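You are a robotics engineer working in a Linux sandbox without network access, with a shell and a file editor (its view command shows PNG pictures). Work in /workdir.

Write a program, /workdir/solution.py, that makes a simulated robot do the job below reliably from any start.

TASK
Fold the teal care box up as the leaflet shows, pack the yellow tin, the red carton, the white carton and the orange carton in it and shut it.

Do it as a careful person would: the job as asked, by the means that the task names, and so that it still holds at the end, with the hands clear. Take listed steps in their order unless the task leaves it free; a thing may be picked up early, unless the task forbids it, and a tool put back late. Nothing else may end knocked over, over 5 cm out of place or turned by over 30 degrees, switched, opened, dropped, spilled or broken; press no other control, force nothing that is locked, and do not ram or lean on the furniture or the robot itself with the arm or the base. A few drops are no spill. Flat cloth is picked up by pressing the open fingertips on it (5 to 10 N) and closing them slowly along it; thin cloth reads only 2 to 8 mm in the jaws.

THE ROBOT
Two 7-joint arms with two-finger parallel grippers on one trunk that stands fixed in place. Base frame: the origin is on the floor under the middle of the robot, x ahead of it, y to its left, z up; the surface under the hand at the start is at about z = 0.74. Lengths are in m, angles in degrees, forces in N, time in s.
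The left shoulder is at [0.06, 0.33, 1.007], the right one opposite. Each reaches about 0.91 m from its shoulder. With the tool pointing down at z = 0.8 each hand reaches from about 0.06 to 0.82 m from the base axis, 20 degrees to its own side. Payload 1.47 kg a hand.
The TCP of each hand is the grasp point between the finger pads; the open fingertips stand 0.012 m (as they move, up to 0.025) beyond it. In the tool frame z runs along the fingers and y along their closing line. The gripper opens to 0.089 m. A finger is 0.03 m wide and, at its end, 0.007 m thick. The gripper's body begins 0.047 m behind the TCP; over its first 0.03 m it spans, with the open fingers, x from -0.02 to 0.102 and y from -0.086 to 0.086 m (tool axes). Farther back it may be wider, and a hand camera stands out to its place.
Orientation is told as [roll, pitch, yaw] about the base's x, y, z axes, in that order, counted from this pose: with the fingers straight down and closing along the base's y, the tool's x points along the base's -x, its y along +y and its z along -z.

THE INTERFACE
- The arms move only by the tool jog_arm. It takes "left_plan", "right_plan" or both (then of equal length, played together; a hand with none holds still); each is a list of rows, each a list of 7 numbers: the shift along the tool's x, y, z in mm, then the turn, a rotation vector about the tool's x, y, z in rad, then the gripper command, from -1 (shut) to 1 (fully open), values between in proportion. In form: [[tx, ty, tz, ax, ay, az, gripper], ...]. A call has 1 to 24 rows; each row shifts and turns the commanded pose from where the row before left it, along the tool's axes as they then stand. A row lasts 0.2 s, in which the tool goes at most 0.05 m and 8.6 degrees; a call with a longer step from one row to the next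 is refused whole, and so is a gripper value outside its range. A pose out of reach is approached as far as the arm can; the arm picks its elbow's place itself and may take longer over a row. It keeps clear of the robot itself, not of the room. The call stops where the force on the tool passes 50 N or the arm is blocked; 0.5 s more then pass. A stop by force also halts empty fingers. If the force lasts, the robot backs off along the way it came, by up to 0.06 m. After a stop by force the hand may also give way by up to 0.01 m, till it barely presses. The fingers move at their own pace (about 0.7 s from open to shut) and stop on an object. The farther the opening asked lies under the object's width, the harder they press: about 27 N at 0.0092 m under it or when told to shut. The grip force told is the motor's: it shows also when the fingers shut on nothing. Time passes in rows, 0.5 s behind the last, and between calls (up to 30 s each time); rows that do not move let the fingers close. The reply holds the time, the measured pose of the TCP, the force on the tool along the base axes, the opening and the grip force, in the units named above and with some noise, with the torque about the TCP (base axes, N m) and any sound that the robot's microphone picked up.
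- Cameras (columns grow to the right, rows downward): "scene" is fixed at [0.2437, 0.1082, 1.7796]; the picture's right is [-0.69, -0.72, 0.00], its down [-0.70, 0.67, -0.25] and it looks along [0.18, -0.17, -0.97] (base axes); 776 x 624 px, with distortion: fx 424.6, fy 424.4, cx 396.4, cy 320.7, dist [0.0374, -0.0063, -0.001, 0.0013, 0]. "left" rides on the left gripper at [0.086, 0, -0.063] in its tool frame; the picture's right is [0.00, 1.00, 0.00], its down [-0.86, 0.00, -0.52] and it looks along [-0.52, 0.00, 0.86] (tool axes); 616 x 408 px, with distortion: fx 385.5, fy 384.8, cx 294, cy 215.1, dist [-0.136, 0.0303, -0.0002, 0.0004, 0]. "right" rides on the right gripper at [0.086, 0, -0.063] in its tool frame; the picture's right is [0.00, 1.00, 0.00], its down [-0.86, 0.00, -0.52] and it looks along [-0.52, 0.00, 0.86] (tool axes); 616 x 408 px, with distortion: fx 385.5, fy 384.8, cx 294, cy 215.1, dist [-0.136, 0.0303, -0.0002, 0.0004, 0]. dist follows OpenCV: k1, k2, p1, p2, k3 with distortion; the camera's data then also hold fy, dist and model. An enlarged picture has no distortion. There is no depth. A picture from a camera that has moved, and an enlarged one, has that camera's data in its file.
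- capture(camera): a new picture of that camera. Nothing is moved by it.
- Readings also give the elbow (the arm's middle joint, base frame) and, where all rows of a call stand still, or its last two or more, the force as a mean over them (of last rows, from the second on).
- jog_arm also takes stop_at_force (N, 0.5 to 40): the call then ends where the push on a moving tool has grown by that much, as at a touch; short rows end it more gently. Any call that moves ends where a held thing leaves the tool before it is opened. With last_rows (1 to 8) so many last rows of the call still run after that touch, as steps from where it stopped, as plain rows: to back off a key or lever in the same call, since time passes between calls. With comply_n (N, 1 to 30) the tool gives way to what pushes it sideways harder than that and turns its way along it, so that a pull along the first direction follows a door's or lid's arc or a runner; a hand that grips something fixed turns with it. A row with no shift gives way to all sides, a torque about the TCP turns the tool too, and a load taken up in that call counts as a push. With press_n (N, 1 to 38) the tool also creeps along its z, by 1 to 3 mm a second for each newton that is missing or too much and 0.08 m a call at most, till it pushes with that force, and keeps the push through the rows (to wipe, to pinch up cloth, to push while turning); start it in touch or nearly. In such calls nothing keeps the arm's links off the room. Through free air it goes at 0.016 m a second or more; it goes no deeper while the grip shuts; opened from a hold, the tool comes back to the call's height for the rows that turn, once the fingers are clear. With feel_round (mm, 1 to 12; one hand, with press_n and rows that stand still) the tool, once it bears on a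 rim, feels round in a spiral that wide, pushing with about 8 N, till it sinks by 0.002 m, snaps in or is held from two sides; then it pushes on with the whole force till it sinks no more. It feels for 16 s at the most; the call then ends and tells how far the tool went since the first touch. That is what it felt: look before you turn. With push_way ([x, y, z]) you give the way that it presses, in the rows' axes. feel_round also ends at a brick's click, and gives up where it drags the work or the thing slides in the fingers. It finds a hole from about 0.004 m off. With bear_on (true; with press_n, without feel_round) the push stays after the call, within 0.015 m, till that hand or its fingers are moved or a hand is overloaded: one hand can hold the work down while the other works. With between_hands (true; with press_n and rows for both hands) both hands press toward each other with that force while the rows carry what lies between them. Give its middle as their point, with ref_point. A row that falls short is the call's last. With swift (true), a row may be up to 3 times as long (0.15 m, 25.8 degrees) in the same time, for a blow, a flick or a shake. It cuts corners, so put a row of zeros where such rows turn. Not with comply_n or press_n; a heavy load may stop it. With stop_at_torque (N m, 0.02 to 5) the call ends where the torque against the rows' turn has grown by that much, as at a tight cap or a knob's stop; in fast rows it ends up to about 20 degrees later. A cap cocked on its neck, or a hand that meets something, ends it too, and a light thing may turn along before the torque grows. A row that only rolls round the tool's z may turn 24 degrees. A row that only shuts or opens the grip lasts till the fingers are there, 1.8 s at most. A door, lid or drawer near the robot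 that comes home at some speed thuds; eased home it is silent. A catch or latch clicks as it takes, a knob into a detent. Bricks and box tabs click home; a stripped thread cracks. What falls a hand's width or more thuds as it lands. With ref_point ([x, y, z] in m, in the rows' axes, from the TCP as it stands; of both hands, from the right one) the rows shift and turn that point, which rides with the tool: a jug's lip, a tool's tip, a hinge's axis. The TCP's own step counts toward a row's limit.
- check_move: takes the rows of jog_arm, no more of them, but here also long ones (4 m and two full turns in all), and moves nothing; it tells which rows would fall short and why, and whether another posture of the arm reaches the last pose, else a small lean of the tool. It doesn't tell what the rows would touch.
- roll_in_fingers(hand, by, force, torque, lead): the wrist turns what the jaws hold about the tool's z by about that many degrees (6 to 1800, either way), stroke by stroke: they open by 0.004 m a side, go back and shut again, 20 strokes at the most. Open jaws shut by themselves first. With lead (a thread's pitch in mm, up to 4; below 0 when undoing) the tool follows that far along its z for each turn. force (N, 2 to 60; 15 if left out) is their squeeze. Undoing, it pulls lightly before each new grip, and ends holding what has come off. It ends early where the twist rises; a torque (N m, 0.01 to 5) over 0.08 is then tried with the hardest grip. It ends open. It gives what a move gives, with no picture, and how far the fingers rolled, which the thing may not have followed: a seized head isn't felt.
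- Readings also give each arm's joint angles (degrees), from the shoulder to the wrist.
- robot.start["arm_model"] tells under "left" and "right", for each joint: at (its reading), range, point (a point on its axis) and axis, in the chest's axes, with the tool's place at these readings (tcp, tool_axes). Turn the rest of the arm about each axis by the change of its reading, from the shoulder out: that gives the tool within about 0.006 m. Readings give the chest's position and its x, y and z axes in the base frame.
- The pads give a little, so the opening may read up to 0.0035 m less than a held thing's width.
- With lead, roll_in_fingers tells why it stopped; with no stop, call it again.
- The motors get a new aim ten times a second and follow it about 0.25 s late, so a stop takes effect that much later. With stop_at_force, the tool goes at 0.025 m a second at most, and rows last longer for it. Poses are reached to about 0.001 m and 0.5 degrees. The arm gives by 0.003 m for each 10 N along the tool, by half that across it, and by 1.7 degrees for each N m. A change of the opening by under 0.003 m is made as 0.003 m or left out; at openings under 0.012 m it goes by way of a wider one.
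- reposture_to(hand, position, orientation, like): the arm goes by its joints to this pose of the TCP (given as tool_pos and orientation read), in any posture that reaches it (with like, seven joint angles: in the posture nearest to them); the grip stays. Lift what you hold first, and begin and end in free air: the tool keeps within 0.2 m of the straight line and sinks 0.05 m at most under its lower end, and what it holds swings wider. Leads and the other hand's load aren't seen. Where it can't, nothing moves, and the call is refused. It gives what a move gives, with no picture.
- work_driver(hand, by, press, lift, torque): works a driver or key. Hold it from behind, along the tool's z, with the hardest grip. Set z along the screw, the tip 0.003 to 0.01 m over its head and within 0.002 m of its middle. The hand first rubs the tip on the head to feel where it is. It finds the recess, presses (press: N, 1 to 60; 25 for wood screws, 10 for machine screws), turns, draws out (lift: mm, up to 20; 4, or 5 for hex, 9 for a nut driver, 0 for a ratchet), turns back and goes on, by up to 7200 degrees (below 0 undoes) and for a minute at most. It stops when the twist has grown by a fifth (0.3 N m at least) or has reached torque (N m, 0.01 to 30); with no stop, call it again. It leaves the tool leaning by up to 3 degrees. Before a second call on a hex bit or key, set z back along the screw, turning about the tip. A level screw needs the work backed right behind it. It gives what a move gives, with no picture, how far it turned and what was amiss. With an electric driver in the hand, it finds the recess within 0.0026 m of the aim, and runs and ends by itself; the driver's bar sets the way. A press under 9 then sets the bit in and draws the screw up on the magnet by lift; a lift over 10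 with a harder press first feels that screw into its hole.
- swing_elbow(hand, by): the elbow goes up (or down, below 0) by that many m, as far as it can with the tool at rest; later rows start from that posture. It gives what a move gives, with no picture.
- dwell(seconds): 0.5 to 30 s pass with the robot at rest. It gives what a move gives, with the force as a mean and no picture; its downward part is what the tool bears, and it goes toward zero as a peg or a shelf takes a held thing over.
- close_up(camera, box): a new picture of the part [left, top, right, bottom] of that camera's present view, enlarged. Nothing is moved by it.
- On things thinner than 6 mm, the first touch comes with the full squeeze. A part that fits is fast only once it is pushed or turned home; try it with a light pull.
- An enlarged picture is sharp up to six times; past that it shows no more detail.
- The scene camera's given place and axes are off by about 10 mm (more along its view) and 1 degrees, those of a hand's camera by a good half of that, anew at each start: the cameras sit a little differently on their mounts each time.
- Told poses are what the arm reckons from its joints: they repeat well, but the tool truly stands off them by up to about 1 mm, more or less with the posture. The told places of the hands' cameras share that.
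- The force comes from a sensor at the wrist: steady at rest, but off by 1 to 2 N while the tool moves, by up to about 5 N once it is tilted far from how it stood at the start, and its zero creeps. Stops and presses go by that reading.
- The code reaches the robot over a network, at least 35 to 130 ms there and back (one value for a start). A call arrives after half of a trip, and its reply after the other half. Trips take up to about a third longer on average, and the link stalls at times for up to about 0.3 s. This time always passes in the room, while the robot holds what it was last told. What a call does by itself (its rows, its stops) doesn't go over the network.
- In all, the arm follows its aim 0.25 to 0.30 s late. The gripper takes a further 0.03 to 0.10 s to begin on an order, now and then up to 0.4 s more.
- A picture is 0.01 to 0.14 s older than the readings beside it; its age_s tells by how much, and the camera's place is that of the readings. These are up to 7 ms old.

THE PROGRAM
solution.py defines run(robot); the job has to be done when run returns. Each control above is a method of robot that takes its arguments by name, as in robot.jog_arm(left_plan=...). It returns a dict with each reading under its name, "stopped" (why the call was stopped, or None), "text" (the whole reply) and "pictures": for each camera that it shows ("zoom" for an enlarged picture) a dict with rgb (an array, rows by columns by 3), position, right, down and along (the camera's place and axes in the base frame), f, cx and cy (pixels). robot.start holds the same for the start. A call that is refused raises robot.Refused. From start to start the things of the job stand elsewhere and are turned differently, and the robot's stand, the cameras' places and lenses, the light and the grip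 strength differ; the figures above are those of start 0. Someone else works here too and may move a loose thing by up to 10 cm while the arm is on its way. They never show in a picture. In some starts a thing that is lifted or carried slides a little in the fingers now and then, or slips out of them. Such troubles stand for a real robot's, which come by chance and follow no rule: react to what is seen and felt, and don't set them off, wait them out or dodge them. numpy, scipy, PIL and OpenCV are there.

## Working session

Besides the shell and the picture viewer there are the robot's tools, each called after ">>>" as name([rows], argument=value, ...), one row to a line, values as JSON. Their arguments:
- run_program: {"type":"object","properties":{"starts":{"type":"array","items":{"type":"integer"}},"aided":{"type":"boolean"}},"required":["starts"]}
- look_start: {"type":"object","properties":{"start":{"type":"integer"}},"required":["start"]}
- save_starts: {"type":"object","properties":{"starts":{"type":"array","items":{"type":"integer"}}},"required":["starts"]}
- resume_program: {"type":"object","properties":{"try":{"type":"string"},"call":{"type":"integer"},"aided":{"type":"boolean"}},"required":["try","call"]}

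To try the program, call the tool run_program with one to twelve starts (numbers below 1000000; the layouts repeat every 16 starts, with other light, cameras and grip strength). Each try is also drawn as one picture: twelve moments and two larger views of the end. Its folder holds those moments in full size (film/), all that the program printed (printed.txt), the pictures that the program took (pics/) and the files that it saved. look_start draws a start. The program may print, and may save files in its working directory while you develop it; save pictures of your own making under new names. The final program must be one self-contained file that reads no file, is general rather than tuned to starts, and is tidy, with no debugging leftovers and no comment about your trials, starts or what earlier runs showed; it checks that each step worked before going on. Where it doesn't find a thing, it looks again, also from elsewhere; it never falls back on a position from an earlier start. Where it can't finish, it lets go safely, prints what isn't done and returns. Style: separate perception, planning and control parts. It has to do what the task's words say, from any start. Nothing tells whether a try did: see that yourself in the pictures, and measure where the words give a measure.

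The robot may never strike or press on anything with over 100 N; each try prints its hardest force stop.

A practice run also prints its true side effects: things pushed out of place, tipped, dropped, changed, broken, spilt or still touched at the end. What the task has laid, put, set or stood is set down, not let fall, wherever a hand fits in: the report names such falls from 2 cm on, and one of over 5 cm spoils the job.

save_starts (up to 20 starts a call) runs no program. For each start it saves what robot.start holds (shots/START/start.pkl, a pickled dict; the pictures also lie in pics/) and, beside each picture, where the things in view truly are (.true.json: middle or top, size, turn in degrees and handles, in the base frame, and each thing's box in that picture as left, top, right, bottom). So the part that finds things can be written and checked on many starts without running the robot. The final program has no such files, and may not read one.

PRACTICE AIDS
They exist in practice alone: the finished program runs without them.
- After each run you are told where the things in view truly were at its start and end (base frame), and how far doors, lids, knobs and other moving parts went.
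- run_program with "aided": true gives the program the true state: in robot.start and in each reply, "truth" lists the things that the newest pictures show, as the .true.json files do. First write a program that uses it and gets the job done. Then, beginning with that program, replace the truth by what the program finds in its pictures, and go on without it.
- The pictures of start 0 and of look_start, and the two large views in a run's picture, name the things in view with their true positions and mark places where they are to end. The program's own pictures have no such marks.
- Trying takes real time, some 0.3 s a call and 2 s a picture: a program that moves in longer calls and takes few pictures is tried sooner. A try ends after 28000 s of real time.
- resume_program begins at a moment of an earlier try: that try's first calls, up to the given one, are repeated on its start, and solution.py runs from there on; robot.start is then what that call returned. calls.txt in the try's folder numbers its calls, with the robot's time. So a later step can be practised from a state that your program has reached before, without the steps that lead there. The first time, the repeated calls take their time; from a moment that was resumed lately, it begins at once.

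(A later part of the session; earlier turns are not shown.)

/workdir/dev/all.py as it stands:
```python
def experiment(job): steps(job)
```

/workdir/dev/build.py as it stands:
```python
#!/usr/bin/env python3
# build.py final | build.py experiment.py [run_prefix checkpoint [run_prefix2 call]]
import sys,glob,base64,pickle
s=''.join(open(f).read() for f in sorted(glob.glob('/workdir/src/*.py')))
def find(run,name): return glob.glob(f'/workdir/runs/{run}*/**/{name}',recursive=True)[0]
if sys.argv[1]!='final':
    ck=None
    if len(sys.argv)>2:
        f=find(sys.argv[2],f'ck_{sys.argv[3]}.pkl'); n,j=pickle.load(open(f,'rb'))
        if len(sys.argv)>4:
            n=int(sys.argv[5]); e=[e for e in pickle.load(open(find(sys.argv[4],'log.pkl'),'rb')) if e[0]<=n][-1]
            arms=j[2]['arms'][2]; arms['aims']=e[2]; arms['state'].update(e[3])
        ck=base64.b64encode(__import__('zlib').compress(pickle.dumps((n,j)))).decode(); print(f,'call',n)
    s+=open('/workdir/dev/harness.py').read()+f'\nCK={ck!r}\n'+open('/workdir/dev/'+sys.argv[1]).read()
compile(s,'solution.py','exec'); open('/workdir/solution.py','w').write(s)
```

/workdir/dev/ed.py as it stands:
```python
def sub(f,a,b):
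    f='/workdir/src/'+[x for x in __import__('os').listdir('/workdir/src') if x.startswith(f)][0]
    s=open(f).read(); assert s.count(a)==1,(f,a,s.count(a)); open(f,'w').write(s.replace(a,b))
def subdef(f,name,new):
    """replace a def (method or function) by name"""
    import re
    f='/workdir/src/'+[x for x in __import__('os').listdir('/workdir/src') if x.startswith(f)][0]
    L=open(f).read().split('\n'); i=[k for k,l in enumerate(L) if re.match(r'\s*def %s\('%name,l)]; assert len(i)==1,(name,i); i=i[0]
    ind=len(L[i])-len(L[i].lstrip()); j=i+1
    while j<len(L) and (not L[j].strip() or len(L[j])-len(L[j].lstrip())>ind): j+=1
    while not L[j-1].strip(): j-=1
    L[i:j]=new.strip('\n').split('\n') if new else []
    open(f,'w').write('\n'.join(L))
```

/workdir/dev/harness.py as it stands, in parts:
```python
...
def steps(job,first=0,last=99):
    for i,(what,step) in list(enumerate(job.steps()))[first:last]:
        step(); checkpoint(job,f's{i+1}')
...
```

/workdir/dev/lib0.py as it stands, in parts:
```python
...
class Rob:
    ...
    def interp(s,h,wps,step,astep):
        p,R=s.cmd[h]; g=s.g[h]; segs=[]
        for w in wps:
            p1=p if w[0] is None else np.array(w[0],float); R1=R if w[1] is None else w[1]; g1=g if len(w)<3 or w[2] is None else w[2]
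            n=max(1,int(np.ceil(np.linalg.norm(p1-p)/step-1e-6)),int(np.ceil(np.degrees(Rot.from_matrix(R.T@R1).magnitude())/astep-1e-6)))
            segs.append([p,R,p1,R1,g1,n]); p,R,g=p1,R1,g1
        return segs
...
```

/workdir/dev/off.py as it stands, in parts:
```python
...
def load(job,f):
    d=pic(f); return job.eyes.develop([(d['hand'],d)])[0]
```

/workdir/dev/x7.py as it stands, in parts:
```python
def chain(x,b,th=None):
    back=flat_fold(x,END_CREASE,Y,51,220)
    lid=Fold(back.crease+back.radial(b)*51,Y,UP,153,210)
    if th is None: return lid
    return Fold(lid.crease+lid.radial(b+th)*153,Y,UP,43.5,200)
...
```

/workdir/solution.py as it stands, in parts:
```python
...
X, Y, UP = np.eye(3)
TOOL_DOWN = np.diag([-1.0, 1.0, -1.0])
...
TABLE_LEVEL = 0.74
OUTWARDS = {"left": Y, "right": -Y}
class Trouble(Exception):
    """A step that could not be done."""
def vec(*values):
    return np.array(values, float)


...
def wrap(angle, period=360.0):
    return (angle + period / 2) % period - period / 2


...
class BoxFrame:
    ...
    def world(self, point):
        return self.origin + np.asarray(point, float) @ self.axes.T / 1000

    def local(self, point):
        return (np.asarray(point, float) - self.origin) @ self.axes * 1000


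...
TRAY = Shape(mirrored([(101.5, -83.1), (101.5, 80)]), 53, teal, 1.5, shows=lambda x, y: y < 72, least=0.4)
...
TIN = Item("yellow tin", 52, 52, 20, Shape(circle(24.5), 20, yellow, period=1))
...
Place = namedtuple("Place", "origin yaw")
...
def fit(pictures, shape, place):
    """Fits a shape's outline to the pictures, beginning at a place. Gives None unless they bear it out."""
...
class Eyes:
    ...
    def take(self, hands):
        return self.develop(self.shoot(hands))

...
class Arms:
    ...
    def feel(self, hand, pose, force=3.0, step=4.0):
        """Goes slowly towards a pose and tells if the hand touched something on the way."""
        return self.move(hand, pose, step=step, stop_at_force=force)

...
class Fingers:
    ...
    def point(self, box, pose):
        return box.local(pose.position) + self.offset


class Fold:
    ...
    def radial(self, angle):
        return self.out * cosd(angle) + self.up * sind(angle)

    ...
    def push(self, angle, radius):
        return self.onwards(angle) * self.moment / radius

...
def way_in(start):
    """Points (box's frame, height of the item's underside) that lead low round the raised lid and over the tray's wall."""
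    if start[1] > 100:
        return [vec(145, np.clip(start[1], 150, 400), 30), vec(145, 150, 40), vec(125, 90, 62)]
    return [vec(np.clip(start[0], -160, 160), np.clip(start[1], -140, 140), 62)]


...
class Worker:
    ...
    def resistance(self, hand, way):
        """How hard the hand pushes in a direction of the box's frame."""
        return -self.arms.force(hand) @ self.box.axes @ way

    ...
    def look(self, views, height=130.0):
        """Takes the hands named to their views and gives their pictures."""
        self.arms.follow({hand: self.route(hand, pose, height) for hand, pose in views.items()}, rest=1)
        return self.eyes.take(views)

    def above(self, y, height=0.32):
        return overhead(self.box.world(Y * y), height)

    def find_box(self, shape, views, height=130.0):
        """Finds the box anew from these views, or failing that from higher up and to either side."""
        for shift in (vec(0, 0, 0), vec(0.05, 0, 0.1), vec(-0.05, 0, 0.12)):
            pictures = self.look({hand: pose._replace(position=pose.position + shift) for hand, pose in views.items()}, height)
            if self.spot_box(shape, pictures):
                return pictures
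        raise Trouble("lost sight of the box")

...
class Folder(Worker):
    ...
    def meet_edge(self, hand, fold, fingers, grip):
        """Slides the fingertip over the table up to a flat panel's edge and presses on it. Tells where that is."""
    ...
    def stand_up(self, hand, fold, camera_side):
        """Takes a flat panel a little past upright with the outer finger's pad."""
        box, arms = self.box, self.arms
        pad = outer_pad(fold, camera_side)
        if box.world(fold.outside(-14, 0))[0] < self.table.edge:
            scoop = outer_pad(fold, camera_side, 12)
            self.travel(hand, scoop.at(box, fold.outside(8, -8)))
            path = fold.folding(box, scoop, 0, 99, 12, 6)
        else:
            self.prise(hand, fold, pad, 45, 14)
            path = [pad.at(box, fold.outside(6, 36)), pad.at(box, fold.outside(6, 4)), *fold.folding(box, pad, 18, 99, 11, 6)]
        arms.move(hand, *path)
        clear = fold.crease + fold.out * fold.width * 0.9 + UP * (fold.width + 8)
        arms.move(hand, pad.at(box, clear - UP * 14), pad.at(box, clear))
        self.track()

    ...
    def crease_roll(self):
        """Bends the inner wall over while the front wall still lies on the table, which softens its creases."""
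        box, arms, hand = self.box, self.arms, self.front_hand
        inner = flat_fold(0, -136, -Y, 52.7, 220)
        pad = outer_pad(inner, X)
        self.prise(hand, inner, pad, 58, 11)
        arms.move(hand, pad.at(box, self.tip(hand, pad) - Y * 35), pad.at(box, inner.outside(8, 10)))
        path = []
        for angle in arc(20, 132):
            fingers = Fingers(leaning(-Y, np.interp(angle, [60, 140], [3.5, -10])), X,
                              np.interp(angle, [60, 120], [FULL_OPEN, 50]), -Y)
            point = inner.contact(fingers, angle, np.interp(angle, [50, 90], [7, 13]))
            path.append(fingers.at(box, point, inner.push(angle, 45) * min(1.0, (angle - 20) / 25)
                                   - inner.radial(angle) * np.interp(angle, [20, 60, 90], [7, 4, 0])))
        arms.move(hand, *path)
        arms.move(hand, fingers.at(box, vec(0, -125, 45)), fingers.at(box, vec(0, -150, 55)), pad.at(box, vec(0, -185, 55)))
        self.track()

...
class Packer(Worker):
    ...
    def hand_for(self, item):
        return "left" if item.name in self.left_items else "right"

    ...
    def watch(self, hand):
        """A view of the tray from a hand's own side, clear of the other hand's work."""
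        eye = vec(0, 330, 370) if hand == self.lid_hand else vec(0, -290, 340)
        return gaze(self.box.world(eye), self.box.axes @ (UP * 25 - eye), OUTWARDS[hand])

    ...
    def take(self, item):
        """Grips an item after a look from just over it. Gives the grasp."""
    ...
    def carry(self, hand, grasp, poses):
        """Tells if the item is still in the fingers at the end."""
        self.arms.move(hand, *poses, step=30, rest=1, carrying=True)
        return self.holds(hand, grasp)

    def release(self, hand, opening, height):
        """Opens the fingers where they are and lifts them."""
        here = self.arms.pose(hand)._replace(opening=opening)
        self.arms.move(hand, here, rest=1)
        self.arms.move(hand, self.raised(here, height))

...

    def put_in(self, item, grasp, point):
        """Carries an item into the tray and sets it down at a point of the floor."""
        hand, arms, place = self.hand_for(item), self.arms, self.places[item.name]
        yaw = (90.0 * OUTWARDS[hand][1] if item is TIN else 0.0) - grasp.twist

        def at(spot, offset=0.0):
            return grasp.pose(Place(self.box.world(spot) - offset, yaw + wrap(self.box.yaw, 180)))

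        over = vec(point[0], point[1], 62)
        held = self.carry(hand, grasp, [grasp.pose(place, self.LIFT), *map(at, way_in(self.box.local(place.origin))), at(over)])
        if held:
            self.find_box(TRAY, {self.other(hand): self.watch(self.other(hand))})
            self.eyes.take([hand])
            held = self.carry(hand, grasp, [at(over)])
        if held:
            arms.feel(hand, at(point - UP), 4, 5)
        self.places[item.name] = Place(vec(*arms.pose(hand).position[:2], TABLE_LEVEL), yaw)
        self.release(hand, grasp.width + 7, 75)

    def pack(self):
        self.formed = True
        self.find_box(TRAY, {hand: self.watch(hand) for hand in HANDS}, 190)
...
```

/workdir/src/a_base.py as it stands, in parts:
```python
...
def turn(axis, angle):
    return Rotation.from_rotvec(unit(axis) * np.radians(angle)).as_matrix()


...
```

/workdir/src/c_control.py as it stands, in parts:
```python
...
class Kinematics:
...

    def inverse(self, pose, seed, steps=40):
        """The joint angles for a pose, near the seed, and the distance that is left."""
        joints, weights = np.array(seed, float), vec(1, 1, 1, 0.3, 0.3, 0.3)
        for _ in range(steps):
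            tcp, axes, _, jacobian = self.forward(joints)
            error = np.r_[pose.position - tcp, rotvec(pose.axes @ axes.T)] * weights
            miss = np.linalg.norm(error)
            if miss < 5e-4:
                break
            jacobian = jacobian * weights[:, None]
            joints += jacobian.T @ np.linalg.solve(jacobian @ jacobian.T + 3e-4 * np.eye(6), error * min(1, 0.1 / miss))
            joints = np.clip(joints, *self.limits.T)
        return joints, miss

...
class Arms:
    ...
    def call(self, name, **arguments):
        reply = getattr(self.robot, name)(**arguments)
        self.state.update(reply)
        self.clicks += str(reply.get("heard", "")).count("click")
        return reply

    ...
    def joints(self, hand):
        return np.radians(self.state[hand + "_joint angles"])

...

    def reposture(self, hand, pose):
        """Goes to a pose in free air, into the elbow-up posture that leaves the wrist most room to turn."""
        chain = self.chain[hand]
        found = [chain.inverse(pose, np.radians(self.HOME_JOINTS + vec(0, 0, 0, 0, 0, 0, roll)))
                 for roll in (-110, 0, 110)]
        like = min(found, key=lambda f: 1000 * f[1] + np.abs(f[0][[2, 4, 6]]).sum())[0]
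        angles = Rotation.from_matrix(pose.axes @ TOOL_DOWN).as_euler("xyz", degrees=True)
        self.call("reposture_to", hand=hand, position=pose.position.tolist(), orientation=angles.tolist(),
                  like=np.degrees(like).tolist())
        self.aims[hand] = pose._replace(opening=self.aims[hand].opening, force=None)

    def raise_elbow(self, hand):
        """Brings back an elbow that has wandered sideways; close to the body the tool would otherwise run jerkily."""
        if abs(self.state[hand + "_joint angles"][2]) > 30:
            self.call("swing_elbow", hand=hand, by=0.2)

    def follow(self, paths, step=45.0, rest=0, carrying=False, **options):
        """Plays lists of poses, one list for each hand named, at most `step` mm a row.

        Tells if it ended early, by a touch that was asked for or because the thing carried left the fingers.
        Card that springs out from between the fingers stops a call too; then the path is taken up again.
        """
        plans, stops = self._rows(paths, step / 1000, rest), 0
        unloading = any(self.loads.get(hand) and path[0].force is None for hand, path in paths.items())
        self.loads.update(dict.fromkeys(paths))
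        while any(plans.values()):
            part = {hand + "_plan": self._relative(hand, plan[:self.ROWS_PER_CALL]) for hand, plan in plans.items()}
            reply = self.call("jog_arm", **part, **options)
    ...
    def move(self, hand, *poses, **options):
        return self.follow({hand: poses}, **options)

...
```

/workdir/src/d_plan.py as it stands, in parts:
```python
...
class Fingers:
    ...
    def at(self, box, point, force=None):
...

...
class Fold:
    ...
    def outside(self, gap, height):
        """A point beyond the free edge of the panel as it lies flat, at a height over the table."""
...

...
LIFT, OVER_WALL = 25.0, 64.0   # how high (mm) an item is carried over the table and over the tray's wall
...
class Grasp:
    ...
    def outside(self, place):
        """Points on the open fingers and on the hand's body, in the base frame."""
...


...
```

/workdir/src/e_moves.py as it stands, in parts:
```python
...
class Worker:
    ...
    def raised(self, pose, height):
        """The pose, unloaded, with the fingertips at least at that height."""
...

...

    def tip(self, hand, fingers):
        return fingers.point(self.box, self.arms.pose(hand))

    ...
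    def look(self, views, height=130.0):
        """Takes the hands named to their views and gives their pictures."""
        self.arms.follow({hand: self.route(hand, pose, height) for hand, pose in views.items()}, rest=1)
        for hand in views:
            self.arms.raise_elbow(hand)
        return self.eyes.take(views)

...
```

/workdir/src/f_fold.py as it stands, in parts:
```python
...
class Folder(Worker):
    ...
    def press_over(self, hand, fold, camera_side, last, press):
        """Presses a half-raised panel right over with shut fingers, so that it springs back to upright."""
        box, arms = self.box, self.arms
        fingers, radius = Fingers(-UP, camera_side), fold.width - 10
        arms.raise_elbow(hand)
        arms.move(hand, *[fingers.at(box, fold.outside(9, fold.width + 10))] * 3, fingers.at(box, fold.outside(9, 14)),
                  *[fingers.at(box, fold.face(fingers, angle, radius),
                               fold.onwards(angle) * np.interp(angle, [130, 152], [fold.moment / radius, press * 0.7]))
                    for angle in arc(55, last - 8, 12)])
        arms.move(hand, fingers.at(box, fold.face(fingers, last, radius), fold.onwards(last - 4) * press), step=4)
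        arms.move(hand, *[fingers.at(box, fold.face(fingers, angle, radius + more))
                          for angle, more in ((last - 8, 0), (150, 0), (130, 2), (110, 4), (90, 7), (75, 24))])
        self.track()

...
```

```bash
cd /workdir; python3 - <<'E'
exec(open('/workdir/dev/ed.py').read())
subdef('c','raise_elbow','')
sub('c','''

    def follow(self, paths''','''    def follow(self, paths''') if '\n\n\n    def follow' in open('src/c_control.py').read() and False else None
s=open('src/c_control.py').read().replace('\n\n\n    def follow','\n\n    def follow'); open('src/c_control.py','w').write(s)
sub('c','''    def inverse(self, pose, seed, steps=40):
        """The joint angles for a pose, near the seed, and the distance that is left."""
''','''    def inverse(self, pose, seed, steps=40, swivel=True):
        """The joint angles for a pose, near the seed, and the distance that is left. The upper arm may be kept from turning."""
''')
sub('c','''            jacobian = jacobian * weights[:, None]
''','''            jacobian = jacobian * weights[:, None] * vec(1, 1, swivel, 1, 1, 1, 1)
''')
subdef('c','reposture','''
    def reposture(self, hand, pose):
        """Goes to a pose in free air, into the elbow-up posture that leaves the wrist most room to turn."""
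        found = [self.chain[hand].inverse(pose, np.radians(self.HOME_JOINTS + vec(0, 0, 0, 0, 0, 0, roll)), 60, False)
                 for roll in (-110, 0, 110)]
        like = min(found, key=lambda f: 1000 * f[1] + np.abs(f[0][[4, 6]]).sum())[0]
        angles = Rotation.from_matrix(pose.axes @ TOOL_DOWN).as_euler("xyz", degrees=True)
        self.call("reposture_to", hand=hand, position=pose.position.tolist(), orientation=angles.tolist(),
                  like=np.degrees(like).tolist())
        self.aims[hand] = pose._replace(opening=self.aims[hand].opening, force=None)
''')
sub('f','''        arms.raise_elbow(hand)
''','''        self.untwist(hand)
''')
sub('e','''            self.arms.raise_elbow(hand)
''','''            self.untwist(hand)
''')
sub('e','''    def tip(self, hand''','''    def untwist(self, hand):
        """Brings back an elbow that has wandered sideways; close to the body the tool would otherwise run jerkily."""
        if abs(np.degrees(self.arms.joints(hand)[2])) > 30:
            pose = self.raised(self.arms.aims[hand], 125)
            self.arms.move(hand, pose)
            self.arms.reposture(hand, pose)

    def tip(self, hand''')
sub('f','''        arms.move(hand, *[fingers.at(box, fold.outside(9, fold.width + 10))] * 3, fingers.at(box, fold.outside(9, 14)),
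''','''        arms.move(hand, *[fingers.at(box, fold.outside(9, fold.width + 10))] * 3, fingers.at(box, fold.outside(9, 14)),
''')
E
dev/go 064_start25 2
```

```text
/workdir/runs/064_start25/ck_s2.pkl call 43
```

```bash
cd /workdir; python3 dev/build.py all.py
```

```text
(no output)
```

>>> run_program(starts=[19,16,25], aided=true)

```text
start 19: the program ran to its end; ended at 404 s after 223 calls; force stops 0; side effects: care dials on the floor; care box flap is still touched; care laces is still touched; picture: runs/067_start19/film.png
truly, at the start (base frame, m): teal care box middle [0.612, -0.19, 0.741], turned 3.0 degrees; yellow tin middle [0.72, 0.224, 0.75], turned 55.0 degrees; teal care box inside top [0.612, -0.188, 0.743], turned 3.0 degrees; red carton middle [0.524, 0.265, 0.75], turned 102.0 degrees; white carton middle [0.505, -0.397, 0.749], turned 117.0 degrees; orange carton middle [0.712, -0.453, 0.75], turned 111.0 degrees; teal care box left front ear middle [0.491, -0.303, 0.741], turned to -0.0 degrees (shut 90.0, open 0.0); teal care box left side middle [0.485, -0.196, 0.741], turned to 0.0 degrees (shut 90.0, open 0.0); teal care box wall top middle [0.619, -0.326, 0.741], turned to -0.0 degrees (shut 90.0, open 0.0); teal care box inner wall middle [0.62, -0.354, 0.741], turned to -0.0 degrees (shut 90.0, open 0.0); teal care box front wall middle [0.617, -0.297, 0.741], turned to -0.0 degrees (shut 90.0, open 0.0); teal care box left lid wing middle [0.485, 0.017, 0.741], turned to 0.0 degrees (shut 90.0, open 0.0); teal care box left back ear middle [0.48, -0.089, 0.741], turned to 0.0 degrees (shut 90.0, open 0.0); teal care box lid middle [0.602, 0.019, 0.741], turned to 0.0 degrees (shut 90.0, open 0.0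); teal care box lid flap middle [0.597, 0.117, 0.741], turned to 0.0 degrees (shut 90.0, open 0.0); teal care box back wall middle [0.607, -0.083, 0.741], turned to -0.0 degrees (shut 90.0, open 0.0)
truly, at the end (base frame, m): teal care box middle [0.192, -0.357, 0.095], turned -165.0 degrees; yellow tin middle [0.513, -0.086, 0.75], turned 113.0 degrees; teal care box inside top [0.192, -0.355, 0.095], turned -165.0 degrees; white carton middle [0.537, -0.274, 0.774], turned 178.0 degrees; orange carton middle [0.712, -0.453, 0.75], turned 111.0 degrees
truly, parts that move: teal care box left front ear turns from 90 (shut) to 0 (open) degrees: -0 at the start, -78.8 to 146.8 on the way, 89.6 at the end; teal care box left side turns from 90 (shut) to 0 (open) degrees: 0 at the start, 0 to 161.6 on the way, 89.8 at the end; teal care box wall top turns from 90 (shut) to 0 (open) degrees: -0 at the start, -0.2 to 106.3 on the way, 85.9 at the end; teal care box inner wall turns from 90 (shut) to 0 (open) degrees: -0 at the start, -0 to 109.7 on the way, 93.3 at the end; teal care box front wall turns from 90 (shut) to 0 (open) degrees: -0 at the start, -0.1 to 90.5 on the way, 89.4 at the end; teal care box left lid wing turns from 90 (shut) to 0 (open) degrees: 0 at the start, 0 to 172 on the way, 90.8 at the end; teal care box left back ear turns from 90 (shut) to 0 (open) degrees: 0 at the start, -78.8 to 172 on the way, 87.7 at the end; teal care box lid turns from 90 (shut) to 0 (open) degrees: 0 at the start, -0.7 to 0.2 on the way, 0 at the end

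start 16: the program ran to its end; ended at 235 s after 132 calls; force stops 1, the hardest at 52 N; side effects: care box is still touched; care box inner is still touched; picture: runs/067_start16/film.png
truly, at the start (base frame, m): teal care box middle [0.568, 0.122, 0.741], turned 160.0 degrees; yellow tin middle [0.351, 0.174, 0.75], turned -166.0 degrees; teal care box inside top [0.567, 0.12, 0.743], turned 160.0 degrees; red carton middle [0.415, 0.313, 0.75], turned -92.0 degrees; white carton middle [0.584, -0.296, 0.749], turned 168.0 degrees; orange carton middle [0.397, -0.336, 0.75], turned -147.0 degrees; teal care box right side middle [0.448, 0.164, 0.741], turned to 0.0 degrees (shut 90.0, open 0.0); teal care box right front ear middle [0.484, 0.265, 0.741], turned to -0.0 degrees (shut 90.0, open 0.0); teal care box lid flap middle [0.466, -0.168, 0.741], turned to 0.0 degrees (shut 90.0, open 0.0); teal care box right back ear middle [0.413, 0.063, 0.741], turned to 0.0 degrees (shut 90.0, open 0.0); teal care box lid middle [0.498, -0.076, 0.741], turned to 0.0 degrees (shut 90.0, open 0.0); teal care box right lid wing middle [0.387, -0.04, 0.741], turned to 0.0 degrees (shut 90.0, open 0.0); teal care box front wall middle [0.604, 0.223, 0.741], turned to -0.0 degrees (shut 90.0, open 0.0); teal care box back wall middle [0.532, 0.02, 0.741], turned to -0.0 degrees (shut 90.0, open 0.0); teal care box wall top middle [0.613, 0.25, 0.741], turned to -0.0 degrees (shut 90.0, open 0.0); teal care box left lid wing middle [0.607, -0.118, 0.741], turned to 0.0 degrees (shut 90.0, open 0.0)
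truly, at the end (base frame, m): teal care box middle [0.425, 0.068, 0.741], turned 179.0 degrees; yellow tin middle [0.512, 0.42, 0.75], turned -166.0 degrees; teal care box inside top [0.425, 0.066, 0.743], turned 179.0 degrees; red carton middle [0.38, 0.401, 0.75], turned -91.0 degrees; white carton middle [0.581, -0.36, 0.749], turned 168.0 degrees; teal care box wall top middle [0.426, 0.147, 0.796], turned to 12.4 degrees (shut 90.0, open 0.0); teal care box inner wall middle [0.426, 0.121, 0.797], turned to 80.7 degrees (shut 90.0, open 0.0); teal care box front wall middle [0.426, 0.148, 0.767], turned to 91.8 degrees (shut 90.0, open 0.0); teal care box back wall middle [0.422, -0.04, 0.742], turned to 0.1 degrees (shut 90.0, open 0.0); teal care box right back ear middle [0.345, -0.008, 0.772], turned to 91.3 degrees (shut 90.0, open 0.0); teal care box left back ear middle [0.501, -0.013, 0.772], turned to 89.2 degrees (shut 90.0, open 0.0); teal care box right front ear middle [0.348, 0.143, 0.772], turned to 98.0 degrees (shut 90.0, open 0.0); teal care box left front ear middle [0.504, 0.139, 0.772], turned to 99.4 degrees (shut 90.0, open 0.0); teal care box right side middle [0.318, 0.07, 0.767], turned to 79.1 degrees (shut 90.0, open 0.0); teal care box left side middle [0.531, 0.065, 0.767], turned to 79.2 degrees (shut 90.0, open 0.0); teal care box lid middle [0.42, -0.142, 0.742], turned to -0.1 degrees (shut 90.0, open 0.0)
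truly, parts that move: teal care box right side turns from 90 (shut) to 0 (open) degrees: 0 at the start, 0 to 161.6 on the way, 79.1 at the end; teal care box right front ear turns from 90 (shut) to 0 (open) degrees: -0 at the start, -78.8 to 147.9 on the way, 98 at the end; teal care box lid flap turns from 90 (shut) to 0 (open) degrees: 0 at the start, -0.1 to 0 on the way, -0 at the end; teal care box right back ear turns from 90 (shut) to 0 (open) degrees: 0 at the start, -78.9 to 172 on the way, 91.3 at the end; teal care box lid turns from 90 (shut) to 0 (open) degrees: 0 at the start, -0.3 to 0 on the way, -0.1 at the end; teal care box right lid wing turns from 90 (shut) to 0 (open) degrees: 0 at the start, 0 to 0.1 on the way, 0.1 at the end; teal care box front wall turns from 90 (shut) to 0 (open) degrees: -0 at the start, -0.1 to 92 on the way, 91.8 at the end; teal care box back wall turns from 90 (shut) to 0 (open) degrees: -0 at the start, -0 to 0.5 on the way, 0.1 at the end

start 25: the program ran to its end; ended at 217 s after 114 calls; force stops 1, the hardest at 57 N; side effects: care box is still touched; care box front is still touched; care box inner is still touched; picture: runs/067_start25/film.png
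truly, at the start (base frame, m): teal care box middle [0.392, -0.059, 0.741], turned 13.0 degrees; yellow tin middle [0.447, 0.395, 0.75], turned 1.0 degrees; teal care box inside top [0.391, -0.058, 0.743], turned 13.0 degrees; red carton middle [0.465, 0.306, 0.75], turned -135.0 degrees; white carton middle [0.415, -0.505, 0.749], turned 161.0 degrees; orange carton middle [0.557, -0.384, 0.75], turned -154.0 degrees; teal care box right lid wing middle [0.459, 0.174, 0.741], turned to 0.0 degrees (shut 90.0, open 0.0); teal care box lid middle [0.346, 0.145, 0.741], turned to -0.0 degrees (shut 90.0, open 0.0); teal care box right back ear middle [0.492, 0.073, 0.741], turned to 0.0 degrees (shut 90.0, open 0.0); teal care box back wall middle [0.368, 0.045, 0.741], turned to -0.0 degrees (shut 90.0, open 0.0); teal care box wall top middle [0.421, -0.192, 0.741], turned to -0.0 degrees (shut 90.0, open 0.0); teal care box front wall middle [0.415, -0.164, 0.741], turned to -0.0 degrees (shut 90.0, open 0.0); teal care box inner wall middle [0.428, -0.22, 0.741], turned to -0.0 degrees (shut 90.0, open 0.0); teal care box lid flap middle [0.324, 0.24, 0.741], turned to 0.0 degrees (shut 90.0, open 0.0); teal care box right front ear middle [0.539, -0.136, 0.741], turned to -0.0 degrees (shut 90.0, open 0.0); teal care box left front ear middle [0.291, -0.192, 0.741], turned to -0.0 degrees (shut 90.0, open 0.0)
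truly, at the end (base frame, m): teal care box middle [0.375, -0.042, 0.741], turned 0.0 degrees; yellow tin middle [0.447, 0.395, 0.75], turned 1.0 degrees; teal care box inside top [0.374, -0.04, 0.743], turned 0.0 degrees; red carton middle [0.572, 0.381, 0.75], turned -135.0 degrees; white carton middle [0.415, -0.505, 0.749], turned 161.0 degrees; orange carton middle [0.557, -0.384, 0.75], turned -154.0 degrees; teal care box wall top middle [0.375, -0.122, 0.796], turned to 9.4 degrees (shut 90.0, open 0.0); teal care box inner wall middle [0.375, -0.097, 0.794], turned to 91.4 degrees (shut 90.0, open 0.0); teal care box front wall middle [0.375, -0.123, 0.767], turned to 90.7 degrees (shut 90.0, open 0.0); teal care box back wall middle [0.374, 0.066, 0.741], turned to 0.0 degrees (shut 90.0, open 0.0); teal care box right back ear middle [0.452, 0.037, 0.772], turned to 89.4 degrees (shut 90.0, open 0.0); teal care box left back ear middle [0.296, 0.035, 0.772], turned to 91.5 degrees (shut 90.0, open 0.0); teal care box right front ear middle [0.453, -0.119, 0.772], turned to 91.2 degrees (shut 90.0, open 0.0); teal care box left front ear middle [0.298, -0.12, 0.772], turned to 91.2 degrees (shut 90.0, open 0.0); teal care box right side middle [0.481, -0.041, 0.767], turned to 79.2 degrees (shut 90.0, open 0.0); teal care box left side middle [0.268, -0.042, 0.767], turned to 79.3 degrees (shut 90.0, open 0.0)
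truly, parts that move: teal care box right lid wing turns from 90 (shut) to 0 (open) degrees: 0 at the start, 0 to 0.1 on the way, 0.1 at the end; teal care box lid turns from 90 (shut) to 0 (open) degrees: -0 at the start, -0.3 to -0 on the way, -0.2 at the end; teal care box right back ear turns from 90 (shut) to 0 (open) degrees: 0 at the start, -78.1 to 172 on the way, 89.4 at the end; teal care box back wall turns from 90 (shut) to 0 (open) degrees: -0 at the start, -0 to 0.9 on the way, 0 at the end; teal care box wall top turns from 90 (shut) to 0 (open) degrees: -0 at the start, -0.3 to 23.3 on the way, 9.4 at the end; teal care box front wall turns from 90 (shut) to 0 (open) degrees: -0 at the start, -0.1 to 91.4 on the way, 90.7 at the end; teal care box inner wall turns from 90 (shut) to 0 (open) degrees: -0 at the start, -0 to 111.9 on the way, 91.4 at the end; teal care box lid flap turns from 90 (shut) to 0 (open) degrees: 0 at the start, -0.1 to 0 on the way, -0 at the end
```

```bash
cd /workdir
dev/lg 067_start19 '^(1[89][0-9]|2[0-9][0-9]) ' | grep -v -E 'look<take|take<pack|untwist|reposture' | sed 's/<[a-z_]*//' | tail -28; for s in 19 16 25; do dev/lg 067_start$s 'meet_edge<prise.*-14|crease_roll|raise_front<' | cut -d' ' -f1,3- | sed 's/<[a-z_]*//' | head -9; echo; done
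```

```text
183 340s feel |L [-35.4 435.1 10] F[-0.2 0 -0.1] w68 | red[-0 0 19]
185 347s carry |L [155.9 228.2 31.2] F[-0.2 0 -0.3] w42 | red[-0 -0 19]
186 348s look |F [0.3 -191 282.9] F[-0.1 0 0.6] w89 |
189 352s carry |L [-46.2 -29.9 69.4] F[-0.2 0 -0.1] w41 | red[-0 -0 19]
190 355s feel! |L [-44.8 -30.3 8.3] F[-0.1 -0.2 0.1] w41 | red[-0 -0 19]
191 356s release |L [-44.8 -30.3 9.3] F[-0.3 -0.1 0.1] w49 | red[-0 -0 19]
192 358s release |L [-45.4 -30.4 75.4] F[-0.2 0 0.2] w49 |
193 360s look |L [-34.7 0.1 211] F[-0.1 -0.1 0.1] w89 |
198 366s feel |L [124.6 435.1 14.2] F[-0.2 -0.1 0.3] w78 | yel[-2 -0 21]
200 372s carry |L [154.6 229.7 31.9] F[-0.1 -0.1 -0.2] w52 | bw=32 d[-9 -31] -3 yel[-2 -0 21]
201 373s look |F [0.1 -190.5 283.1] F[-0.1 0.1 0.4] w89 |
203 374s look |F [50.8 -191.6 383.9] F[-0.1 -0.1 0.5] w89 |
206 378s carry |L [-46.5 37.8 69.9] F[-0.2 0 -0.7] w52 | d[-356 -248] -163 tilt135 yel[-1 -1 21]
207 382s feel |L [-45.9 37.5 8.1] F[-0.3 -0.2 0.9] w52 | yel[-1 -0 21]
208 383s release |L [-47 38.1 9.4] F[0.1 0 0] w59 | yel[-1 1 21]
209 384s release |L [-46.7 37.9 74.5] F[-0.2 0 0.1] w59 |
210 388s look |L [-36.1 -1.2 210.3] F[-0.1 0.1 -0.1] w89 |
212 391s pack |L [1.4 228.3 315] F[-0.1 -0.1 0] w89 |
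216 396s feel |F [-14.8 -335.8 10.2] F[-0.2 0.1 0.4] w62 | whi[0 1 22]
218 400s carry |F [-14.9 -149.4 31.8] F[0.2 -0.1 0.1] w35 | whi[0 1 21]
219 401s look |L [1.2 228.7 315.5] F[-0.1 -0.1 -0.2] w89 |
221 403s look |L [49.5 230.4 415.1] F[-0.3 -0.1 0] w89 | d[-356 -247] -163 tilt136
223 404s look |L [16.5 228.4 423] F[-0.2 0 0.1] w89 |
108 meet_edge |F [0.1 -143.2 3.2] F[-0.6 -9.1 3] w89 |
109 prise |F [0.2 -119.7 47.1] F[-1.3 -9.8 7.3] w89 | iw=27 wt=29 d[0 1] 0
110 crease_roll |F [0.7 -153.3 7.6] F[-0.1 0.1 0.2] w89 | iw=7 wt=8
111 crease_roll |F [0.8 -83.5 30.7] F[1.4 -2.9 2.5] w51 | fw=2 iw=23 wt=106
112 crease_roll |F [-0.4 -140.8 57.1] F[0.2 0 0.5] w88 | iw=11 wt=52
113 raise_front |F [0.2 -121.9 25.4] F[0 -0.4 1] w88 | d[-1 0] 0
114 raise_front |F [-0.8 -97 23.9] F[-2.1 -5.1 5.7] w89 |
115 raise_front |F [-0.8 -52 64.4] F[-1.2 -4.1 1.7] w89 | fw=77 lfe=86 ls=76 rfe=86 rs=75 d[0 0] 0

118 meet_edge |F [0.4 -142.8 2.2] F[-1.4 -8.5 5.2] w89 |
119 prise |F [0.6 -118.7 46.1] F[-0.7 -11 9.9] w89 | iw=35 wt=23
120 crease_roll |F [-0.8 -152.5 7] F[-0.2 -0.2 -0.2] w88 | iw=11 wt=6
121 crease_roll |F [-0.3 -84.2 29] F[0.1 -3.4 1.9] w51 | fw=7 iw=111 wt=24
122 crease_roll |F [-0.2 -140 57.5] F[0.2 0 0] w88 | fw=1 iw=54 wt=10
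123 raise_front |F [0 -120.6 24.7] F[0.4 -0.1 -0.4] w88 |
124 raise_front |F [0.2 -100.7 24.1] F[-1.4 -10.4 6.4] w89 |
125 raise_front |F [-0.4 -51.5 64.1] F[0.4 -4.4 0.6] w89 | fw=74 lfe=84 ls=75 rfe=85 rs=76 d[2 4] -1

100 meet_edge |F [0.3 -143.9 2.3] F[-0.2 -9.7 7.7] w89 |
101 prise |F [-0.1 -119.7 46.8] F[-1.6 -12.3 11.1] w89 | iw=36 wt=22 d[0 0] 0
102 crease_roll |F [-0.2 -152.9 7.5] F[-0.3 -0.4 0] w89 | iw=12 wt=6
103 crease_roll |F [-0.6 -84.9 29.3] F[0.8 -4.2 1.6] w51 | fw=7 iw=112 wt=23
104 crease_roll |F [0.2 -140.8 58.1] F[0 -0.3 0.2] w89 | fw=0 iw=55 wt=9
105 raise_front |F [-0.9 -121.2 25.4] F[-0.1 -0.2 0.5] w89 | d[0 -1] 0
106 raise_front |F [0.2 -101.7 24.3] F[-3.8 -14.1 10.5] w89 |
107 raise_front |F [-0.3 -52.3 64.6] F[-0.1 -4.5 1.2] w89 | fw=72 lfe=84 ls=76 rfe=85 rs=78 d[1 4] 0
```

```bash
cd /workdir
python3 - <<'E'
exec(open('/workdir/dev/ed.py').read())
subdef('d','prising','''
    def prising(self, box, fingers, contact, angle, grips):
        """From a touch on the flat panel's edge: press on that edge, and take it up along its arc by friction.

        `grips` are the pushes on the edge at first and at last.
        """
        hinge = contact - self.out * self.width
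        return [fingers.at(box, hinge + self.radial(a) * self.width,
                           self.push(a, self.width) * min(1.0, a / 20) - self.radial(a) * np.interp(a, [15, 45], grips))
                for a in np.linspace(0, angle, 9)]
''')
subdef('f','prise','''
    def prise(self, hand, fold, fingers, angle, grips):
        """Lifts a panel that lies flat on the table far enough for it to keep a bend."""
        contact = self.meet_edge(hand, fold, fingers, grips[0])
        self.arms.move(hand, *fold.prising(self.box, fingers, contact, angle, grips))
        if self.resistance(hand, -fold.out) < 2.0:
            raise Trouble("the edge slipped off the finger")
''')
sub('f','self.prise(hand, fold, pad, 45, 14)','self.prise(hand, fold, pad, 45, (14, 11))')
sub('f','self.prise(hand, inner, pad, 58, 11)','self.prise(hand, inner, pad, 58, (11, 4))')
subdef('g','put_in','''
    def put_in(self, item, grasp, point):
        """Carries an item up to the tray, looks how it lies in the fingers, and sets it down at a point of the floor."""
        hand, arms, place = self.hand_for(item), self.arms, self.places[item.name]
        swing = 90.0 * OUTWARDS[hand][1] if item is TIN else 0.0   # only so is there room for the fingers beside the tin

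        def at(spot, turned=0.0, slid=np.zeros(3)):
            return Place(self.box.world(spot) - turn(UP, turned) @ slid, wrap(self.box.yaw, 180) + turned - grasp.twist)

        approach, entry = way_in(self.box.local(place.origin))
        if self.carry(hand, grasp, [grasp.pose(place, LIFT), *(grasp.pose(at(spot)) for spot in approach)]):
            meant, other = at(approach[-1]), self.other(hand)
            self.find_box(TRAY, {other: self.watch(other)}, 190)
            slid = (fit(self.eyes.take([hand]), item.shape, meant, 0.25) or meant).origin - meant.origin
            over = at(vec(point[0], point[1], OVER_WALL), swing, slid)
            if self.carry(hand, grasp, [*(grasp.pose(at(spot)) for spot in entry), grasp.pose(over)]):
                arms.feel(hand, grasp.pose(at(point - UP, swing, slid)), 4, 5)
        self.places[item.name] = Place(vec(*arms.pose(hand).position[:2], TABLE_LEVEL), at(point, swing).yaw)
        self.release(hand, grasp.width + 7, 75)
        self.look({hand: self.above(0)}, 190)
''')
E
cat > dev/build.py <<'E'
#!/usr/bin/env python3
# build.py final | build.py experiment.py [run_prefix checkpoint [run_prefix2 call]] | build.py multi RUN:step[:last] ...
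import sys,glob,base64,pickle,zlib
s=''.join(open(f).read() for f in sorted(glob.glob('/workdir/src/*.py')))
def find(run,name): return glob.glob(f'/workdir/runs/{run}*/**/{name}',recursive=True)[0]
enc=lambda n,j: base64.b64encode(zlib.compress(pickle.dumps((n,j)))).decode()
H=open('/workdir/dev/harness.py').read()
if sys.argv[1]=='multi':
    C=[]
    for a in sys.argv[2:]:
        run,st,*last=a.split(':'); n,j=pickle.load(open(find(run,f'ck_s{st}.pkl'),'rb')); print(run,'call',n)
        C.append((j[2]['arms'][2]['state']['time'],enc(n,j),int(st),int(last[0]) if last else 99))
    s+=H+f'\nMULTI={C!r}\n'+'''
_run=run
def run(robot):
    global CK,experiment
    _,CK,a,b=min(MULTI,key=lambda c:abs(c[0]-robot.start['time']))
    experiment=lambda job: steps(job,a,b)
    _run(robot)
'''
elif sys.argv[1]!='final':
    ck=None
    if len(sys.argv)>2:
        f=find(sys.argv[2],f'ck_{sys.argv[3]}.pkl'); n,j=pickle.load(open(f,'rb'))
        if len(sys.argv)>4:
            n=int(sys.argv[5]); e=[e for e in pickle.load(open(find(sys.argv[4],'log.pkl'),'rb')) if e[0]<=n][-1]
            arms=j[2]['arms'][2]; arms['aims']=e[2]; arms['state'].update(e[3])
        ck=enc(n,j); print(f,'call',n)
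    s+=H+f'\nCK={ck!r}\n'+open('/workdir/dev/'+sys.argv[1]).read()
compile(s,'solution.py','exec'); open('/workdir/solution.py','w').write(s)
E
python3 dev/build.py multi 067_start19:8 067_start25:4
```

```text
067_start19 call 174
067_start25 call 97
```

>>> resume_program(try="067_start25", call=97, aided=true)

```text
start 25: the program ran to its end; ended at 505 s after 179 calls; force stops 0; side effects: none; picture: runs/068_start25/film.png
truly, at the start (base frame, m): teal care box middle [0.392, -0.059, 0.741], turned 13.0 degrees; yellow tin middle [0.447, 0.395, 0.75], turned 1.0 degrees; teal care box inside top [0.391, -0.058, 0.743], turned 13.0 degrees; red carton middle [0.465, 0.306, 0.75], turned -135.0 degrees; white carton middle [0.415, -0.505, 0.749], turned 161.0 degrees; orange carton middle [0.557, -0.384, 0.75], turned -154.0 degrees; teal care box right lid wing middle [0.459, 0.174, 0.741], turned to 0.0 degrees (shut 90.0, open 0.0); teal care box lid middle [0.346, 0.145, 0.741], turned to -0.0 degrees (shut 90.0, open 0.0); teal care box right back ear middle [0.492, 0.073, 0.741], turned to 0.0 degrees (shut 90.0, open 0.0); teal care box back wall middle [0.368, 0.045, 0.741], turned to -0.0 degrees (shut 90.0, open 0.0); teal care box wall top middle [0.421, -0.192, 0.741], turned to -0.0 degrees (shut 90.0, open 0.0); teal care box front wall middle [0.415, -0.164, 0.741], turned to -0.0 degrees (shut 90.0, open 0.0); teal care box inner wall middle [0.428, -0.22, 0.741], turned to -0.0 degrees (shut 90.0, open 0.0); teal care box lid flap middle [0.324, 0.24, 0.741], turned to 0.0 degrees (shut 90.0, open 0.0); teal care box right front ear middle [0.539, -0.136, 0.741], turned to -0.0 degrees (shut 90.0, open 0.0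); teal care box left front ear middle [0.291, -0.192, 0.741], turned to -0.0 degrees (shut 90.0, open 0.0)
truly, at the end (base frame, m): teal care box middle [0.373, -0.052, 0.741], turned 0.0 degrees; teal care box wall top middle [0.373, -0.131, 0.793], turned to 88.6 degrees (shut 90.0, open 0.0); teal care box front wall middle [0.373, -0.134, 0.767], turned to 89.4 degrees (shut 90.0, open 0.0); teal care box inner wall middle [0.373, -0.127, 0.768], turned to 90.6 degrees (shut 90.0, open 0.0); teal care box lid flap middle [0.373, -0.122, 0.768], turned to 86.1 degrees (shut 90.0, open 0.0); teal care box lid middle [0.373, -0.045, 0.791], turned to 93.7 degrees (shut 90.0, open 0.0); teal care box back wall middle [0.373, 0.031, 0.767], turned to 87.6 degrees (shut 90.0, open 0.0); teal care box left lid wing middle [0.276, -0.048, 0.771], turned to 90.7 degrees (shut 90.0, open 0.0); teal care box right lid wing middle [0.47, -0.048, 0.771], turned to 91.2 degrees (shut 90.0, open 0.0); teal care box left side middle [0.271, -0.052, 0.767], turned to 89.5 degrees (shut 90.0, open 0.0); teal care box right side middle [0.475, -0.052, 0.767], turned to 89.5 degrees (shut 90.0, open 0.0); leaflet middle [0.748, -0.135, 0.873], turned -78.0 degrees
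truly, parts that move: teal care box right lid wing turns from 90 (shut) to 0 (open) degrees: 0 at the start, 0 to 172 on the way, 91.2 at the end; teal care box lid turns from 90 (shut) to 0 (open) degrees: -0 at the start, -0.7 to 93.7 on the way, 93.7 at the end; teal care box right back ear turns from 90 (shut) to 0 (open) degrees: 0 at the start, -78.1 to 172 on the way, 89.5 at the end; teal care box back wall turns from 90 (shut) to 0 (open) degrees: -0 at the start, -0 to 90.5 on the way, 87.6 at the end; teal care box wall top turns from 90 (shut) to 0 (open) degrees: -0 at the start, -0.3 to 113.8 on the way, 88.6 at the end; teal care box front wall turns from 90 (shut) to 0 (open) degrees: -0 at the start, -0.1 to 90.6 on the way, 89.4 at the end; teal care box inner wall turns from 90 (shut) to 0 (open) degrees: -0 at the start, -0 to 110.9 on the way, 90.6 at the end; teal care box lid flap turns from 90 (shut) to 0 (open) degrees: 0 at the start, -0.1 to 102.8 on the way, 86.1 at the end
```

>>> resume_program(try="067_start19", call=174, aided=true)

```text
start 19: the program ran to its end; ended at 484 s after 95 calls; force stops 0; side effects: none; picture: runs/069_start19/film.png
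truly, at the start (base frame, m): teal care box middle [0.612, -0.19, 0.741], turned 3.0 degrees; yellow tin middle [0.72, 0.224, 0.75], turned 55.0 degrees; teal care box inside top [0.612, -0.188, 0.743], turned 3.0 degrees; red carton middle [0.524, 0.265, 0.75], turned 102.0 degrees; white carton middle [0.505, -0.397, 0.749], turned 117.0 degrees; orange carton middle [0.712, -0.453, 0.75], turned 111.0 degrees; teal care box left front ear middle [0.491, -0.303, 0.741], turned to -0.0 degrees (shut 90.0, open 0.0); teal care box left side middle [0.485, -0.196, 0.741], turned to 0.0 degrees (shut 90.0, open 0.0); teal care box wall top middle [0.619, -0.326, 0.741], turned to -0.0 degrees (shut 90.0, open 0.0); teal care box inner wall middle [0.62, -0.354, 0.741], turned to -0.0 degrees (shut 90.0, open 0.0); teal care box front wall middle [0.617, -0.297, 0.741], turned to -0.0 degrees (shut 90.0, open 0.0); teal care box left lid wing middle [0.485, 0.017, 0.741], turned to 0.0 degrees (shut 90.0, open 0.0); teal care box left back ear middle [0.48, -0.089, 0.741], turned to 0.0 degrees (shut 90.0, open 0.0); teal care box lid middle [0.602, 0.019, 0.741], turned to 0.0 degrees (shut 90.0, open 0.0); teal care box lid flap middle [0.597, 0.117, 0.741], turned to 0.0 degrees (shut 90.0, open 0.0); teal care box back wall middle [0.607, -0.083, 0.741], turned to -0.0 degrees (shut 90.0, open 0.0)
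truly, at the end (base frame, m): teal care box middle [0.569, -0.097, 0.741], turned 0.0 degrees; teal care box wall top middle [0.57, -0.176, 0.793], turned to 86.4 degrees (shut 90.0, open 0.0); teal care box front wall middle [0.57, -0.179, 0.767], turned to 89.5 degrees (shut 90.0, open 0.0); teal care box inner wall middle [0.57, -0.172, 0.768], turned to 93.2 degrees (shut 90.0, open 0.0); teal care box lid flap middle [0.57, -0.168, 0.77], turned to 86.2 degrees (shut 90.0, open 0.0); teal care box lid middle [0.569, -0.09, 0.792], turned to 93.0 degrees (shut 90.0, open 0.0); teal care box back wall middle [0.569, -0.015, 0.767], turned to 87.5 degrees (shut 90.0, open 0.0); teal care box left lid wing middle [0.473, -0.094, 0.772], turned to 90.3 degrees (shut 90.0, open 0.0); teal care box right lid wing middle [0.666, -0.093, 0.772], turned to 91.3 degrees (shut 90.0, open 0.0); teal care box left side middle [0.468, -0.098, 0.767], turned to 89.7 degrees (shut 90.0, open 0.0); teal care box right side middle [0.671, -0.097, 0.767], turned to 89.5 degrees (shut 90.0, open 0.0)
truly, parts that move: teal care box left front ear turns from 90 (shut) to 0 (open) degrees: -0 at the start, -78.8 to 146.8 on the way, 89.6 at the end; teal care box left side turns from 90 (shut) to 0 (open) degrees: 0 at the start, 0 to 161.6 on the way, 89.7 at the end; teal care box wall top turns from 90 (shut) to 0 (open) degrees: -0 at the start, -0.2 to 106.3 on the way, 86.4 at the end; teal care box inner wall turns from 90 (shut) to 0 (open) degrees: -0 at the start, -0 to 109.7 on the way, 93.2 at the end; teal care box front wall turns from 90 (shut) to 0 (open) degrees: -0 at the start, -0.1 to 90.5 on the way, 89.5 at the end; teal care box left lid wing turns from 90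 (shut) to 0 (open) degrees: 0 at the start, 0 to 172 on the way, 90.3 at the end; teal care box left back ear turns from 90 (shut) to 0 (open) degrees: 0 at the start, -78.8 to 172 on the way, 89.4 at the end; teal care box lid turns from 90 (shut) to 0 (open) degrees: 0 at the start, -0.7 to 93 on the way, 93 at the end
```

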